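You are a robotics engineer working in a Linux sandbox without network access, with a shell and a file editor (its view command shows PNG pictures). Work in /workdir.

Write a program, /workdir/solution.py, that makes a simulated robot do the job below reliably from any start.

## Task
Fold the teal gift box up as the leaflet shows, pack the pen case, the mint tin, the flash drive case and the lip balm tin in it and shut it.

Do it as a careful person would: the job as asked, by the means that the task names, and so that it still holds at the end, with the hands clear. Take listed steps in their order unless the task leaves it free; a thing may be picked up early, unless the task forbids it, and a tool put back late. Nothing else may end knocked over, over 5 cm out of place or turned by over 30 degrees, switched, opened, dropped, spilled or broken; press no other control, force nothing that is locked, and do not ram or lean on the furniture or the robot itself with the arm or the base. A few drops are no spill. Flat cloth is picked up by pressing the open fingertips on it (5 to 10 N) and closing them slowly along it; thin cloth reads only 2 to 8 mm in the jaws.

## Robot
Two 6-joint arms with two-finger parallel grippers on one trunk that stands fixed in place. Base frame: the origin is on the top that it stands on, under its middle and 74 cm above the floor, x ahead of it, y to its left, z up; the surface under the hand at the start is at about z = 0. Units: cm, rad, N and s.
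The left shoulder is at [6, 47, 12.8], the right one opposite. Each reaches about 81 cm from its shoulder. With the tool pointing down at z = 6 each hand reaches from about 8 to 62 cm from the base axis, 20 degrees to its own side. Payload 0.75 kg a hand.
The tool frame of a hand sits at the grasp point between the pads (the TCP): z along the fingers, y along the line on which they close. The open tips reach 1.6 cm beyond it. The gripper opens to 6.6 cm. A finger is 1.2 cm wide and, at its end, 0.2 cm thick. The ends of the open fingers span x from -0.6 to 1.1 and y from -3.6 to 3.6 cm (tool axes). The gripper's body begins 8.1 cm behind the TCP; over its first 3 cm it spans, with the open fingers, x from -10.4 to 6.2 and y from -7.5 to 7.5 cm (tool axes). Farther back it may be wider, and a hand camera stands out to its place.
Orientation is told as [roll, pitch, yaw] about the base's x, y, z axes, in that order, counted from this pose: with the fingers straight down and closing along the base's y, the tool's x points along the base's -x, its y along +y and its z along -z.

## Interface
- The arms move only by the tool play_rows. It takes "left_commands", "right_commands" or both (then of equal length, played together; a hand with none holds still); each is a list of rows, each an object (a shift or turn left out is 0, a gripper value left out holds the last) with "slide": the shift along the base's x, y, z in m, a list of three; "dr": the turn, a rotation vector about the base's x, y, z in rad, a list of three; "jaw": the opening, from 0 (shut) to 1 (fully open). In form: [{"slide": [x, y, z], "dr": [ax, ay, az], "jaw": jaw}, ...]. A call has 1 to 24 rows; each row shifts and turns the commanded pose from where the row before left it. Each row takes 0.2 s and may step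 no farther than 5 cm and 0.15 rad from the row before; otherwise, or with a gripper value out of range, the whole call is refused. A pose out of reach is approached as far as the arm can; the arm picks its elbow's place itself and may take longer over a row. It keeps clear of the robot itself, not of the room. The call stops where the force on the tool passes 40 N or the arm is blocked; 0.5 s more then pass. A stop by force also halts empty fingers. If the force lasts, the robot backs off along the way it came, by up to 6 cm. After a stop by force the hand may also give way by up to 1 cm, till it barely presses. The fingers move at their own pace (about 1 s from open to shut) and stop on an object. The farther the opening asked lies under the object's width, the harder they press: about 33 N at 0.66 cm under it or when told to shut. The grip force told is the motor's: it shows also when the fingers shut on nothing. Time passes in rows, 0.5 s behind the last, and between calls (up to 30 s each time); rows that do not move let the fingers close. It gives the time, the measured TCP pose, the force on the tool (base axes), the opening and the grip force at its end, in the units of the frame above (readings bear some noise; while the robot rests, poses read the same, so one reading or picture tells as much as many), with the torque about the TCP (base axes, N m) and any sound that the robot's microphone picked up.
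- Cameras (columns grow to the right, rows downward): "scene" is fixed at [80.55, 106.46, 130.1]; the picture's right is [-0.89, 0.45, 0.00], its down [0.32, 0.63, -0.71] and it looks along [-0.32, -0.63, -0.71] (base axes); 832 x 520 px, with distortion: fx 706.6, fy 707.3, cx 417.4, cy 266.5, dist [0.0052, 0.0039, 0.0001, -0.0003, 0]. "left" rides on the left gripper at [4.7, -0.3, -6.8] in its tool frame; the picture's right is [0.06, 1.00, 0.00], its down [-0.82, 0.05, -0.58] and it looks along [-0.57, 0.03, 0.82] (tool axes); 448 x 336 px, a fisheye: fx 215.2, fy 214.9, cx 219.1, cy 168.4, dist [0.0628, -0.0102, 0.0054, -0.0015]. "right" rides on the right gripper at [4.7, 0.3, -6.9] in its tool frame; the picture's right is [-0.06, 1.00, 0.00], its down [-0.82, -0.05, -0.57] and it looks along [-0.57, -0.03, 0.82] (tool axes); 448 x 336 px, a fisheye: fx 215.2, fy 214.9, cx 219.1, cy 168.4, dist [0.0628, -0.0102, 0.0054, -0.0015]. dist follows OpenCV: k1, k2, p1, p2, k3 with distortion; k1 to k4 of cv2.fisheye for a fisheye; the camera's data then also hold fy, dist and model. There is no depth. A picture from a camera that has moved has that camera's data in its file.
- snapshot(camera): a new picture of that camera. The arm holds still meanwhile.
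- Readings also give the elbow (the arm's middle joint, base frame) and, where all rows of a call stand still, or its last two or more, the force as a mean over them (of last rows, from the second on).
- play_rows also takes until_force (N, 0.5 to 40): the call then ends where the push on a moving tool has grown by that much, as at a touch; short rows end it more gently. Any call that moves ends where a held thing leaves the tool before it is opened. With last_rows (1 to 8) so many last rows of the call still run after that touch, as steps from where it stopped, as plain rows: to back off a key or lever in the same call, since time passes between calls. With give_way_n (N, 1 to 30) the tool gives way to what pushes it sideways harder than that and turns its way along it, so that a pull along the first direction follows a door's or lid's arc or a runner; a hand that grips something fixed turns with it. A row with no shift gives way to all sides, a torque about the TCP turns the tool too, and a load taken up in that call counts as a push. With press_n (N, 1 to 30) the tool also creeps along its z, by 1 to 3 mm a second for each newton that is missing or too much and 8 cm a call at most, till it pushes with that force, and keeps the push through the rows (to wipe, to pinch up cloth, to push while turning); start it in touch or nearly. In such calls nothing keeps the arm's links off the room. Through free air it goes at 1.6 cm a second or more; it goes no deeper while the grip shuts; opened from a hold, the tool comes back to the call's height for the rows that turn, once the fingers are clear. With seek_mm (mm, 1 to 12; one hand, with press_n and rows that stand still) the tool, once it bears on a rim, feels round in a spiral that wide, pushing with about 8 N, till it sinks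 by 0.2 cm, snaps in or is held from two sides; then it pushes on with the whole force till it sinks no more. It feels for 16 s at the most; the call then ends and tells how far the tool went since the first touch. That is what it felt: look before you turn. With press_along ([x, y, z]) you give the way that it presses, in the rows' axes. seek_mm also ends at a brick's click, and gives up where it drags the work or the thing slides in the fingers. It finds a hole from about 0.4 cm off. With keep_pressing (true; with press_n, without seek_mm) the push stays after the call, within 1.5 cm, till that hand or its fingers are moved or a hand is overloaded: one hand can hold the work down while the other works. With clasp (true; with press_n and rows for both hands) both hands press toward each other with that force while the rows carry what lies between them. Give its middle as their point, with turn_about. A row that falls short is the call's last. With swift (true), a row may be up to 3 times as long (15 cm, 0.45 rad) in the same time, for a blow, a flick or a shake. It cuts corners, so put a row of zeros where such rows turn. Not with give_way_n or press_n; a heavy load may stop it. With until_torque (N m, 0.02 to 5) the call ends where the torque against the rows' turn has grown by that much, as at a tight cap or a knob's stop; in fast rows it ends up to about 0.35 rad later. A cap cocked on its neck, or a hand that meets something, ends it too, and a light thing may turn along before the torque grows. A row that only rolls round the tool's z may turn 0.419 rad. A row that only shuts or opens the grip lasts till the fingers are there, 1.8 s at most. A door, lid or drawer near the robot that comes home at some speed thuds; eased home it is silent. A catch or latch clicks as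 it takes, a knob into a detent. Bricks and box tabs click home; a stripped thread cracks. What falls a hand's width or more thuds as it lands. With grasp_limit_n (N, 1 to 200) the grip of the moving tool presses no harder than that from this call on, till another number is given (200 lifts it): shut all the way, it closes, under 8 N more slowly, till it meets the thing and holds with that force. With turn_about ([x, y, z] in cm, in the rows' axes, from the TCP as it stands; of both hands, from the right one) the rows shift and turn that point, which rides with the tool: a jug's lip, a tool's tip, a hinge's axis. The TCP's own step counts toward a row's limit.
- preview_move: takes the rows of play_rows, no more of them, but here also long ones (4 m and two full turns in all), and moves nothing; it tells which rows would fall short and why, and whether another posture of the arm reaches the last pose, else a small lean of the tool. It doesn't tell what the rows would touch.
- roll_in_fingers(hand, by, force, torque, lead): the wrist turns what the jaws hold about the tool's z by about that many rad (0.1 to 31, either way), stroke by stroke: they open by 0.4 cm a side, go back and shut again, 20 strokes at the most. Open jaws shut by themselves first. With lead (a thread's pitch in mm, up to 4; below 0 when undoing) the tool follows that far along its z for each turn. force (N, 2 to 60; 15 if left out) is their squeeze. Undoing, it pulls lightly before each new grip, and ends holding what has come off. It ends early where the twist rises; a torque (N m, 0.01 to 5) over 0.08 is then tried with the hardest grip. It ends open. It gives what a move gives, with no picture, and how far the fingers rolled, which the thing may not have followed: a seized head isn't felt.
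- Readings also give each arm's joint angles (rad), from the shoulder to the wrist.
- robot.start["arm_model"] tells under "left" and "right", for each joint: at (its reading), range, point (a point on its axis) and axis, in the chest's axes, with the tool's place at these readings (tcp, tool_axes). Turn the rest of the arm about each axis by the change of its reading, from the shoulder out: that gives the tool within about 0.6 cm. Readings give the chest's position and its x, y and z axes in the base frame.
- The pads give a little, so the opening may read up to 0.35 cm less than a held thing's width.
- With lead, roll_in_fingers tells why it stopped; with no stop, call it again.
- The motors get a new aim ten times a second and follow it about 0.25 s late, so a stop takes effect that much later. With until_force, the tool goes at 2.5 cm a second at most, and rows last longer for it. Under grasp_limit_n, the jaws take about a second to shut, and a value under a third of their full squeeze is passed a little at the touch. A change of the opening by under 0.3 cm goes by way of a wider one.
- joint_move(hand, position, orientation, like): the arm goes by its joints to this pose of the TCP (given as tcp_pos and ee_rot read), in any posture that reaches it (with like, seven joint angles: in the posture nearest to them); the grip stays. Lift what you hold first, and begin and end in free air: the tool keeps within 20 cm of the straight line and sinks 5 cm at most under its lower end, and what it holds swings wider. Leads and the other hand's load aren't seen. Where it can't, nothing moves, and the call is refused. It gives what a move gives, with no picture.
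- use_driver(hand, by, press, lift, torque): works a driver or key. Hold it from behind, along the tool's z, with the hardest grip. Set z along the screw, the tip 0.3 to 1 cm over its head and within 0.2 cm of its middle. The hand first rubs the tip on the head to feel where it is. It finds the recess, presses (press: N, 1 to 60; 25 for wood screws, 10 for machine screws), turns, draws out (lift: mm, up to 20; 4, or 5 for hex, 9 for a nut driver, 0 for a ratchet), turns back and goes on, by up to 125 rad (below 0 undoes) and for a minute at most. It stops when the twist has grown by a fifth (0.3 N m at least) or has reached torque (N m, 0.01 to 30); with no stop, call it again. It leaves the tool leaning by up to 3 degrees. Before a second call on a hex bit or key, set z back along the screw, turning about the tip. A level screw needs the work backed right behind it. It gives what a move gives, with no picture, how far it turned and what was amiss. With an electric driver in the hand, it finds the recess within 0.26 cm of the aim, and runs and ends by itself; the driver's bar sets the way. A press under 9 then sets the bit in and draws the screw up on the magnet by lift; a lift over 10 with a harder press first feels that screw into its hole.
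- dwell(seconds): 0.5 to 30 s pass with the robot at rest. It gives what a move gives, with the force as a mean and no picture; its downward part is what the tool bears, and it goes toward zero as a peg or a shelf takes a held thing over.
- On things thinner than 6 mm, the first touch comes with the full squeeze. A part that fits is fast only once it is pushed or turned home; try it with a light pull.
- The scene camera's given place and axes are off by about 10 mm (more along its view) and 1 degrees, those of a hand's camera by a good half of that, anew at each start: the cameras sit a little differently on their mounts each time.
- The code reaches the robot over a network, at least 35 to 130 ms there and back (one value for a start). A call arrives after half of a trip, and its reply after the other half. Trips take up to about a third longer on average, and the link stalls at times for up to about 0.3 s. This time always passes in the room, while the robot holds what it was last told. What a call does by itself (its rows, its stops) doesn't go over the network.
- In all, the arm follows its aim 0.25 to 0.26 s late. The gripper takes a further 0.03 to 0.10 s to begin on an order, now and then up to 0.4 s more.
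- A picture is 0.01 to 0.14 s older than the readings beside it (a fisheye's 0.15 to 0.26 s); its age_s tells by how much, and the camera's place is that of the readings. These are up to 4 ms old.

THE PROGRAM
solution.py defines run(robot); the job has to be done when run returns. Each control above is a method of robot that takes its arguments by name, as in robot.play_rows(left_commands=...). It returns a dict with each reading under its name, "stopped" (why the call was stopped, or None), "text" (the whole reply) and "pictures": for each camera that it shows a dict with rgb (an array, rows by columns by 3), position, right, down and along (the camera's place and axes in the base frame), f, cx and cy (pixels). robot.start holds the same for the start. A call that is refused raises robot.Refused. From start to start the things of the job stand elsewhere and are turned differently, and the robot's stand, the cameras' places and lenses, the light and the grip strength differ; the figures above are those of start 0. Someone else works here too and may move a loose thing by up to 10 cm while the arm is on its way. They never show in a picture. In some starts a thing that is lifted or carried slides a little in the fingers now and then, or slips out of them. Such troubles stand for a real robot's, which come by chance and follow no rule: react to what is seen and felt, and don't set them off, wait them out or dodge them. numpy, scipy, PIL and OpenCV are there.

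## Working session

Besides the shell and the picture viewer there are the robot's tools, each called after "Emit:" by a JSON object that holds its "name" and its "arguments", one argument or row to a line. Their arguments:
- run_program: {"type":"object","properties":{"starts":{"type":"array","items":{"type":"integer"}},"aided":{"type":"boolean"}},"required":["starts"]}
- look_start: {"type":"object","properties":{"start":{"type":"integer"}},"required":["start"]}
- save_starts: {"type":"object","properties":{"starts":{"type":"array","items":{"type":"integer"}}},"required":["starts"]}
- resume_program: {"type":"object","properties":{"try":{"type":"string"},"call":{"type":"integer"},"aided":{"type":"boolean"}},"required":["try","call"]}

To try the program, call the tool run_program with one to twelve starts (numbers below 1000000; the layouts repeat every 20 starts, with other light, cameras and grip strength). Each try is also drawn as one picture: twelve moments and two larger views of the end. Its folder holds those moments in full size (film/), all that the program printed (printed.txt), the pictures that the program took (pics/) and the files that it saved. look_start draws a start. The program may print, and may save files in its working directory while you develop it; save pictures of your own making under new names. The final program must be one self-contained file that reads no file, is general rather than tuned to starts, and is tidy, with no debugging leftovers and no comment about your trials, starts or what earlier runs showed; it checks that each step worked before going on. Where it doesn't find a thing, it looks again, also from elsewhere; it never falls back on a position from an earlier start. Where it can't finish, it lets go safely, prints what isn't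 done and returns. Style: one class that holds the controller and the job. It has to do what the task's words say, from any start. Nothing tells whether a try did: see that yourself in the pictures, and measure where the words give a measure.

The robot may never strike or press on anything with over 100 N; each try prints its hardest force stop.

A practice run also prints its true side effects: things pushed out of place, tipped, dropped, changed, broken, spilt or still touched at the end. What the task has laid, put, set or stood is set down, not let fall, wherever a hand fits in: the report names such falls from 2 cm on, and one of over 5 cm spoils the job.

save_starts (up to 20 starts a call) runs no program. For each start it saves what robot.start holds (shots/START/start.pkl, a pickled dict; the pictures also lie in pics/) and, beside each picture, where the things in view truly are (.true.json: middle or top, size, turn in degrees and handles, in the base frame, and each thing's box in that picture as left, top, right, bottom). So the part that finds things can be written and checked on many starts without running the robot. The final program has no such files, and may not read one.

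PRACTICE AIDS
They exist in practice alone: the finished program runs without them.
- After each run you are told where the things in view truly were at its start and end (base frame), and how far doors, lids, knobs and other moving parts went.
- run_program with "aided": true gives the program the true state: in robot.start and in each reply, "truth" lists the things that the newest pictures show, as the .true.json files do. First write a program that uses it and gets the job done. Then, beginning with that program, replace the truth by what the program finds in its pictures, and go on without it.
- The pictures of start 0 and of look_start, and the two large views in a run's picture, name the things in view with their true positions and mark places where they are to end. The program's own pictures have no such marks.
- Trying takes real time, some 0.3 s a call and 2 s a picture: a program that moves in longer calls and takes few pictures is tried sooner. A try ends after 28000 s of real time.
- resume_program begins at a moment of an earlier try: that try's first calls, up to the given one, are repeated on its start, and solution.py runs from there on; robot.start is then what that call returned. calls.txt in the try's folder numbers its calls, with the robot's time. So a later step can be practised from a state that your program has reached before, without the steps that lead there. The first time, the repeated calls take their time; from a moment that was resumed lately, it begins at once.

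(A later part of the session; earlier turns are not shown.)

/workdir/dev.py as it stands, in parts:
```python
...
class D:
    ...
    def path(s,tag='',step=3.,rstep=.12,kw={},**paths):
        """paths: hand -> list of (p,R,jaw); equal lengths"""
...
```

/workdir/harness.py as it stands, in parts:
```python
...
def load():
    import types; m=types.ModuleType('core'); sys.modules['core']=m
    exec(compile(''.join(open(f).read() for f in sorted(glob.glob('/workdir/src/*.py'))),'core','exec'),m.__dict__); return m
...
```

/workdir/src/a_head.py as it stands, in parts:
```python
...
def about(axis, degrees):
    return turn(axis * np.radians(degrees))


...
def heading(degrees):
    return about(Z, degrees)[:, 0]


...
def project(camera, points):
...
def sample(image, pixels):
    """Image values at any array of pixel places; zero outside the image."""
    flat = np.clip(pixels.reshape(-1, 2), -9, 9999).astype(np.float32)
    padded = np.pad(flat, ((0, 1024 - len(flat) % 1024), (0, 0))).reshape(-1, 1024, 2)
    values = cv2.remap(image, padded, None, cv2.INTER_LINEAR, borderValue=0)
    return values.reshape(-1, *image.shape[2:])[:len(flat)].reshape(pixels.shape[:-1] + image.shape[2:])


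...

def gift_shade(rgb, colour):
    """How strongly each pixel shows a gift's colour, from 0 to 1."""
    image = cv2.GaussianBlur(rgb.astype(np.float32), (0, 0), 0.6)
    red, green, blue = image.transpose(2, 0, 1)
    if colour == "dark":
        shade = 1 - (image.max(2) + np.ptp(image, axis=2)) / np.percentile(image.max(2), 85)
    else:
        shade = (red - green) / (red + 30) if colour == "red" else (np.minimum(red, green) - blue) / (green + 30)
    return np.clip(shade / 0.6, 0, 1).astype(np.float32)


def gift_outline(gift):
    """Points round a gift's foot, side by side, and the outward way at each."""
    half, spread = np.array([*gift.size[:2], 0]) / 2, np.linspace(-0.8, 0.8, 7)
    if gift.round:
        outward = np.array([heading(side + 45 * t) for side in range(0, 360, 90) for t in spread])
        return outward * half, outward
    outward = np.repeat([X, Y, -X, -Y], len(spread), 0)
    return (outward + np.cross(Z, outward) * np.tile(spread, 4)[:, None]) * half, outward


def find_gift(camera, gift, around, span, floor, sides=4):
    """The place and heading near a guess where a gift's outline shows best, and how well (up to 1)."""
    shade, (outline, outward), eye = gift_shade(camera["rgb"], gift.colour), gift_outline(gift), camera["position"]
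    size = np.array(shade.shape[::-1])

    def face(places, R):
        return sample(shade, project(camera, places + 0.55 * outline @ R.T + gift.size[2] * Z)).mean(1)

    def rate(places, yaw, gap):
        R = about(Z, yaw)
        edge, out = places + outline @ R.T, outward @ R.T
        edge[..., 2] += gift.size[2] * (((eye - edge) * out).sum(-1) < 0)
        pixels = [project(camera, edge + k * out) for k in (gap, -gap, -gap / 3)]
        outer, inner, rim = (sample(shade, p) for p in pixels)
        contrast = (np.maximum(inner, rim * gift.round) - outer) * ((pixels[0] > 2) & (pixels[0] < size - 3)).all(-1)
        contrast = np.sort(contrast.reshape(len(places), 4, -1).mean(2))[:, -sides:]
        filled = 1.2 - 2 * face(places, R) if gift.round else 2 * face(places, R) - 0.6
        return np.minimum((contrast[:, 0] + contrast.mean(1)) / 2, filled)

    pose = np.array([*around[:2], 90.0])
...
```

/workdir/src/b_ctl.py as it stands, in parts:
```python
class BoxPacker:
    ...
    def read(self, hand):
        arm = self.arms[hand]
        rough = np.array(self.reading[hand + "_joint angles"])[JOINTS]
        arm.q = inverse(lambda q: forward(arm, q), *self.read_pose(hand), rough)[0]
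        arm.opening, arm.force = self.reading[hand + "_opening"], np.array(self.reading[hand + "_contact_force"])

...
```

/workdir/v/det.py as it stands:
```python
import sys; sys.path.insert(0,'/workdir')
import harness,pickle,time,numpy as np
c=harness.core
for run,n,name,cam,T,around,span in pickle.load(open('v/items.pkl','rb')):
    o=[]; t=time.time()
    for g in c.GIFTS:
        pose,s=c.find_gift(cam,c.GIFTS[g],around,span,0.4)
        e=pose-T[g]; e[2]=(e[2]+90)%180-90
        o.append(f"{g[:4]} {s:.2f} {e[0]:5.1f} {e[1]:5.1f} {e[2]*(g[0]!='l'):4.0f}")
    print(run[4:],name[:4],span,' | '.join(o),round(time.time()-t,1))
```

```bash
cd /workdir; awk '/===== shut/{p=1} p' runs/058_start0/log.txt | cut -c1-170; awk '/===== roll/{p=1} /===== move2/{p=0} p' $(ls -d runs/05[01]_start0 | tail -1)/log.txt | cut -c1-170 | head -50; grep ===== runs/047_start0/log.txt runs/043_start0/log.txt runs/043_start6/log.txt runs/056_start0/log.txt
```

```text
433 ===== shut 816.0
434 choose 1.0 (90, 48, -90)
435 hold_rim  back=41
437 look l  187/193 d [0.01 0.02 0.05] back=40~2(41) 
438 pin [4.02 8.56 4.93] [ 0.1 -0.1  0.3] [0. 0. 3.] 3.94 
439 shut l e[-0.  0. -0.] F[ 9 -6 18] 
439 pin [4.01 8.58 4.9 ] [-0.  0. -0.] [ 9. -5. 18.] 3.94 
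440 choose 0.32 (180, 0)
442 shut  box[35.4, -14.0, 0.3, 90.0, 1]
444 go  back=90 lid=48
444 half [0.  0.3 0.3] [-7. -5.  0.] 6.59 
445 shut  box[35.6, -13.8, 0.2, 90.0, 0]
445 off [ 0.  -0.1 -0. ] [ 7. -5. -2.] 3.96 
446 go  lid=53
447 choose 0.73 (135, 38, -90)
450 shut  lid=54 box[35.8, -13.8, 0.2, 90.0, 0]
453 hinge [ 0.01 -0.1   0.05] [ 0.  -0.1  0.2] [ 1. -2.  2.] 0.0 
454 go l e[-0.3  0.3 -0.5] F[-2 -6 13] 
454 hinge [-0.29  0.19 -0.49] [-0.3  0.3 -0.5] [-2. -6. 13.] 0.0 
455 shut  be-=90 flap=67 box[36.3, -13.8, 0.1, 89.0, 0]
455 58 0.4 [-0.1   0.47 -0.9 ] [ 0.3  0.1 -0. ] [7. 7. 2.] 5.4 
456 shut  lid=58 flap=85
456 60 1.0 [-0.11  0.5  -0.93] [0.1 0.1 0.1] [-5. -5. -1.] 4.92 
457 shut  flap=105
457 62 0.6 [-0.11  0.52 -0.96] [0.  0.2 0.2] [-5. -6. -0.] 4.34 
458 shut  lid=62 flap=118
458 65 0.7 [-0.12  0.53 -0.96] [0.1 0.2 0.1] [-7. -8.  1.] 3.82 
459 shut  lid=66 flap=119
459 69 1.1 [-0.13  0.57 -1.  ] [ 0.   0.2 -0.1] [-9. -8. -0.] 3.93 
460 shut  lid=69 flap=123
460 73 3.0 [-0.14  0.6  -1.05] [-0.   0.3  0. ] [-10.  -8.   0.] 3.63 
461   TXT ['stopped in row 2 (right hand): the held thing left the tool; the commanded pose is now the measured one']
461 go on 1 {'left': array([-1.2,  1.6,  1.6]), 'right': array([-8.9, -6.9,  0.1])}
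462 play l e[-0.1  0.7 -1.1] F[-1 -6  6]  flap=128
462 76 3.2 [-0.14  0.61 -1.09] [-0.2  0.2  0.3] [9. 5. 1.] 3.34 
463 shut  lid=74 flap=113 box[36.5, -13.7, 0.2, 89.0, 0]
463 79 2.3 [-0.13  0.64 -1.13] [-0.   0.2  0.2] [8. 9. 1.] 3.92 
464 shut r e[0.2 0.  0.7] F[8 6 4] lid=76 box[36.7, -13.9, 0.2, 88.0, 0]
464 83 7.1 [ 0.09  0.9  -1.51] [0.2 0.  0.7] [8. 6. 4.] 3.7 
465 shut r e[ 0.2 -0.   0.8] F[8 5 6] lid=80 be+=90 flap=96
465 87 13.6 [ 0.07  0.92 -1.58] [ 0.2 -0.   0.8] [8. 5. 6.] 4.08 
466 shut  lid=87 flap=92
466 90 0.0 [ 0.04  0.93 -1.62] [-0.  -0.1  0.3] [7. 5. 1.] 3.64 
467 go r e[-0.4 -0.3 -0.3] F[2 1 3] lid=90 flap=90
468 shut l e[ 0.3 -0.6  1.7] F[  3 -10   0] s+=89
469 wait back=90 lid=93 flap=87
469 held [-0.7 -0.4 -0.7] [ 0. -1.  4.] 3.64 
471 shut r e[-0.   0.2  0.4] F[ 0  0 -3] box[36.5, -14.0, 0.2, 88.0, 0]
471 off [-0.   0.2  0.4] [ 1. -0. -3.] 3.65 
472 wait 
472 later [-0.1  0.3  0.8] [ 3.  3. -1.] 3.65 
473 wait 
473 later [-0.1  0.4  1.4] [ 1.  1. -1.] 3.65 
473 ===== end 932.7
228 ===== roll 471.4
235 look l  254/273 d [ 0.16  0.01 -0.02] be-=90~2(90) 
240 touch left -0.03 [-0.6  0.8  4.2]
241 roll l e[-0.1  0.2 -0.1] F[ 2 -5 18] front=25
242 choose -0.03 (180, -24)
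244 roll  box[30.9, -14.9, 0.2, 85.0, 0]
246 look r  228/237 d [0.2  0.12 0.02]  
247 go  fe-=90 front=89 fe+=90
248 up 0.1 [ 0.3 -0.1 -0.2] [12.  6. -3.] 6.58 
249 go  front=90 box[30.7, -14.9, 0.1, 85.0, 0]
249 0 62 [ 0.1 -0.2  0.1] [-3. -5.  1.] 4.34 
250 go  top=3 inner=92
250 3 85 [ 0.  -0.3 -0.3] [11.  3.  3.] 4.35 
251 go  top=5 inner=111
251 6 105 [-0.1 -0.3 -0.2] [9. 3. 3.] 3.78 
252 go  top=6 inner=127
252 9 122 [-0.2 -0.2 -0.1] [7. 2. 2.] 3.35 
253 go  top=16 inner=133
253 14 136 [-0.3 -0.2  0.3] [ 6. -0.  9.] 2.3 
254 go  s-=88 top=38 inner=127
254 40 126 [-0.3 -0.   0.1] [-1. -2. 11.] 1.67 
255 go  top=49 inner=124
255 75 102 [-0.3  0.   0.2] [-2. -4. 11.] 1.24 
257 go  top=58 inner=122
258 shut 32.0 [-0.  0. -0.] [2. 4. 8.] 0.81 
259 roll  top=59 inner=121
260 choose 0.6 (90, 40, 0, 0)
263 look l  205/246 d [ 0.44 -0.15  0.03]  ['fe+', 's+']
265 roll  top=52 inner=122 box[30.4, -15.3, 0.2, 86.0, 0]
266 roll l e[-0.1 -0.  -0.1] F[ 5 -8 13] top=58 inner=121 box[30.3, -15.2, 0.2, 85.0, 0]
267 wait top=64 inner=112 box[30.1, -15.1, 0.2, 84.0, 0]
267 press 10 [6.4  5.99 5.19] [-0.2 -0.  -0.1] [ 4. -4. 13.] 0.0 
268   TXT ['stopped in row 1 (right hand): the held thing left the tool; the commanded pose is now the measured one']
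268 go on 0 {'left': array([-0.6,  2.5,  3.1]), 'right': array([-0.5, -0.5,  2.2])}
269 play l e[-0.3  0.3 -0.2] F[ 5 -6 14]  top=69 inner=111 box[30.3, -15.0, 0.2, 86.0, 0]
269 roll l e[-0.3  0.3 -0.2] F[ 5 -6 14] 
270 wait top=70 inner=108 box[30.5, -15.1, 0.2, 87.0, 0]
270 press 20 [6.28 6.36 5.14] [-0.3  0.4 -0.2] [ 5. -6. 14.] 0.0 
271 roll l e[-0.4  0.4 -0.3] F[  8 -12  19] top=78 inner=101
272   TXT ['heard: click, click']
272 wait s-=89 top=81 inner=100 box[30.5, -15.1, 0.2, 88.0, 0]
272 press 28 [6.21 6.49 5.01] [-0.4  0.5 -0.3] [  9. -10.  20.] 0.0 
273 roll l e[-0.4  0.5 -0.3] F[  7 -12  24] 
274 wait 
274 press 33 [6.21 6.49 5.  ] [-0.4  0.5 -0.3] [ 6. -7. 24.] 0.0 
275 wait 
275 a [-0.4  0.5 -0.3] [ 5. -7. 24.] 0.0 
276 N 2.8 [-0.   0.1  0.3] [0. 2. 2.] 1.0 
278 roll l e[ 0.2 -0.2  1.2] F[ 3 -4 -2] 
280 wait top=79
runs/047_start0/log.txt:77 ===== ears_far 162.4
runs/047_start0/log.txt:125 ===== ears_near 260.8
runs/047_start0/log.txt:173 ===== inner 357.2
runs/047_start0/log.txt:199 ===== front 420.8
runs/047_start0/log.txt:216 ===== move 453.5
runs/047_start0/log.txt:228 ===== roll 471.4
runs/043_start0/log.txt:0 ===== find_blank 0.0
runs/043_start0/log.txt:15 ===== sides 16.2
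runs/043_start0/log.txt:75 ===== ears_far 162.4
runs/043_start0/log.txt:105 ===== ears_near 228.9
runs/043_start0/log.txt:136 ===== inner 294.0
runs/043_start0/log.txt:162 ===== front 358.9
runs/043_start0/log.txt:179 ===== move 391.7
runs/043_start0/log.txt:191 ===== roll 409.6
runs/043_start0/log.txt:229 ===== end 458.3
runs/043_start6/log.txt:0 ===== find_blank 0.0
runs/043_start6/log.txt:15 ===== sides 17.6
runs/043_start6/log.txt:89 ===== ears_far 186.7
runs/043_start6/log.txt:119 ===== ears_near 252.8
runs/056_start0/log.txt:383 ===== flap 720.0
runs/056_start0/log.txt:408 ===== raise_lid 773.1
runs/056_start0/log.txt:433 ===== shut 816.0
runs/056_start0/log.txt:468 ===== end 914.0
```

```bash
cd /workdir; cat > v/det2.py <<'E'
import sys; sys.path.insert(0,'/workdir')
import harness,pickle,time,numpy as np,cv2
c=harness.core
P=pickle.load(open('v/items.pkl','rb'))
r=[]
for i in (12,13,9):
    rgb=P[i][3]['rgb']
    r.append(np.hstack([rgb]+[np.repeat((255*c.gift_shade(rgb,k)).astype(np.uint8)[...,None],3,2) for k in('dark','yellow')]))
cv2.imwrite('v/m.png',np.vstack(r)[:,:,::-1])
E
python3 v/det2.py
```

```text
(no output)
```

View /workdir/v/m.png

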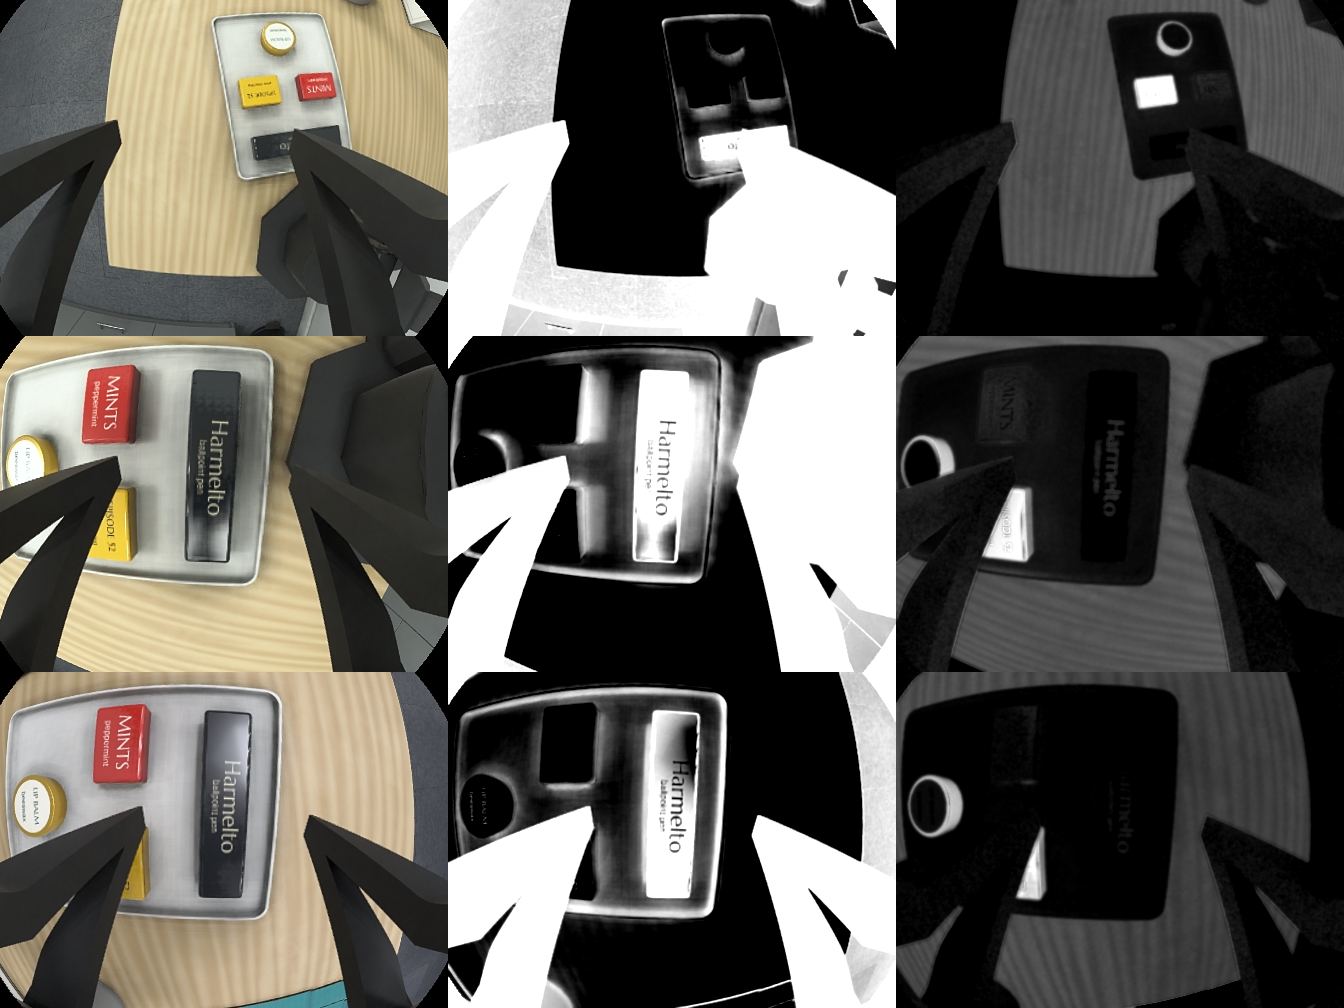

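```bash
cd /workdir; python3 - <<'E'
s=open('src/a_head.py').read()
i=s.index('def gift_shade')
s=s[:i]+'''def gift_shade(rgb, colour):
    """How strongly each pixel shows a gift's colour; about 1 on the gift, 0 on grey."""
    image = cv2.GaussianBlur(rgb.astype(np.float32), (0, 0), 0.6)
    red, green, blue = image.transpose(2, 0, 1)
    if colour == "dark":
        light = image.max(2) + np.ptp(image, axis=2) + 10
        return np.clip(np.log(np.percentile(image.max(2), 90) / light), 0, 1.4).astype(np.float32)
    shade = (red - green) / (red + 30) if colour == "red" else (np.minimum(red, green) - blue) / (green + 30)
    return np.clip(shade / 0.6, 0, 1)


def gift_outline(gift):
    """Points round a gift's foot, side by side, and the outward way at each."""
    half, spread = np.array([*gift.size[:2], 0]) / 2, np.linspace(-0.8, 0.8, 7)
    if gift.round:
        outward = np.array([heading(side + 45 * t) for side in range(0, 360, 90) for t in spread])
        return outward * half, outward
    outward = np.repeat([X, Y, -X, -Y], len(spread), 0)
    return (outward + np.cross(Z, outward) * np.tile(spread, 4)[:, None]) * half, outward


def find_gift(camera, gift, around, span, floor, sides=4):
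    """The place and heading near a guess where a gift's outline shows best, and how well.

    The score rests on the weakest of so many of its sides; the round tin has a white lid.
    """
    shade, (outline, outward) = gift_shade(camera["rgb"], gift.colour), gift_outline(gift)

    def mean_shade(points):
        return sample(shade, project(camera, points + gift.size[2] * Z)).mean(1)

    def rate(places, yaw, gap):
        R = about(Z, yaw)
        edge, out = places + outline @ R.T, outward @ R.T
        edge[..., 2] += gift.size[2] * (((camera["position"] - edge) * out).sum(-1) < 0)
        pixels = [project(camera, edge + k * out) for k in (gap, -gap, -min(gap, 0.2))]
        outer, inner, rim = (sample(shade, p) for p in pixels)
        framed = ((pixels[0] > 2) & (pixels[0] < np.array(shade.shape[::-1]) - 3)).all(-1)
        contrast = np.sort(((np.maximum(inner, rim) - outer) * framed).reshape(len(places), 4, -1).mean(2))[:, -sides:]
        face = mean_shade(places + 0.55 * outline @ R.T)
        filled = 1.2 - 2 * face if gift.round else 2 * face - 0.6
        return np.minimum(0.7 * contrast[:, 0] + 0.3 * contrast.mean(1), filled)

    pose, scores = np.array([*around[:2], 0.0]), []
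    for span, step, sweep, swing, gap in ((span, 0.4, 90, 8, 0.6), (0.6, 0.15, 8, 2, 0.35), (0.2, 0.05, 2, 0.7, 0.2)):
        line = np.arange(-span, span + 0.01, step)
        places = np.stack(np.meshgrid(pose[0] + line, pose[1] + line, floor), -1).reshape(-1, 1, 3)
        if not gift.round:
            standing_out = mean_shade(places + outward) - 0.5 * mean_shade(places + 7.5 * outward)
            places = places[np.argsort(-standing_out)[:1200]]
        yaws = [0] if gift.round else pose[2] + np.arange(-sweep, sweep + 0.01, swing)
        rated = np.array([rate(places, yaw, gap) for yaw in yaws])
        k, i = np.unravel_index(rated.argmax(), rated.shape)
        pose, scores = np.array([*places[i, 0, :2], yaws[k]]), scores + [rated.max()]
    return pose, max(scores)
'''
open('src/a_head.py','w').write(s)
E
python3 v/det.py; tail -12 runs/059_start9/log.txt | cut -c1-200;  grep -n "out of reach\|keeps\|clear" runs/059_start9/*.txt | head
```

```text
start11 pen  26 pen  0.25  16.3  20.9  -48 | mint 0.04  -0.9   4.5   21 | flas 0.50   0.3   0.1    0 | lip  0.29   0.4   0.2    0 1.2
start11 pen  12 pen  1.05   0.2  -0.1    0 | mint 0.26  -0.1  -0.4  -13 | flas 0.61   0.3  -0.0    5 | lip  0.14  -7.8   3.5    0 0.8
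start11 mint 26 pen  0.25  16.6  42.9  -43 | mint 0.03  -0.7   4.7   11 | flas 0.51   0.3   0.2    0 | lip  0.29   0.3   0.2    0 1.2
start11 mint 12 pen  0.31   3.3   6.5  -77 | mint 0.88   0.2  -0.3   -1 | flas 0.32   0.7  -0.8  -33 | lip  0.18  -8.2   2.9    0 0.8
start16 pen  26 pen  0.62  -0.3   0.6   -0 | mint 0.81  -0.2   0.6    1 | flas 0.82  -0.3   0.5    1 | lip  0.21  -0.3   0.4    0 1.2
start16 pen  12 pen  0.76  -0.3   0.5    0 | mint 0.72  -0.2   0.4   -1 | flas 0.13   1.3   3.2   89 | lip  0.09   7.0   9.6    0 0.8
start16 mint 26 pen  0.20  14.2  47.5   -4 | mint 0.83  -0.3   0.5    0 | flas 0.82  -0.4   0.5    2 | lip  0.21  -0.3   0.4    0 1.2
start16 mint 12 pen  0.30 -20.3  35.9  -61 | mint 0.81  -0.0   0.5    1 | flas 0.56   0.2   0.7   -5 | lip  0.32   0.0   0.2    0 0.8
start2 pen  26 pen  0.81   0.2  -0.3   -0 | mint 0.90   0.2  -0.2    1 | flas 0.78   0.1  -0.4   -1 | lip  0.31  -0.1  -0.1   -0 1.2
start2 pen  12 pen  0.77   0.3   0.2   -0 | mint 0.80   0.3   0.3   -2 | flas 0.09   2.9  -0.9  -18 | lip  0.07   6.2  -6.0   -0 0.9
start2 mint 26 pen  0.25  14.5  46.7   -6 | mint 0.90   0.2  -0.2    1 | flas 0.78  -0.0  -0.4   -0 | lip  0.32   0.0  -0.1   -0 1.2
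start2 mint 12 pen  0.31   2.4  45.4   58 | mint 0.89   0.3  -0.1   -2 | flas 0.33  -0.4  -0.3  -12 | lip  0.27   0.0  -0.1   -0 0.8
start9 pen  26 pen  0.42  -0.0  -0.0   -1 | mint 0.80  -0.3  -0.2   -1 | flas 0.91  -0.3  -0.2   -1 | lip  0.40  -0.2  -0.3   -0 1.3
start9 pen  12 pen  0.76  -0.2   0.2   -0 | mint 0.81  -0.2   0.1   -5 | flas 0.32  -0.2   0.4    9 | lip  0.12   2.7   8.1   -0 0.9
16 flat_test r e[-0.  -0.  -0.4] F[ 1  0 -4] 
17 ===== pack 19.4
21 choose 0.3 (270, 24)
26 down [-0.1  0.   0. ] [ 1. -1.  3.] 5.01 
30 feel l e[-0.1  0.   0.5] F[1 0 3] 
31 feel l e[-0.1  0.   0.6] F[1 1 3] 
32 feel l e[-0.1  0.   0.8] F[0 1 3] 
33 feel l e[-0.1  0.   0.9] F[0 0 3] 
34 feel l e[-0.1  0.   1.1] F[0 1 2] 
35 feel l e[-0.1  0.   1.2] F[0 1 2] 
36 feel l e[-0.2  0.   1.4] F[1 1 2] 
36 TROUBLE the left hand felt no surface
```

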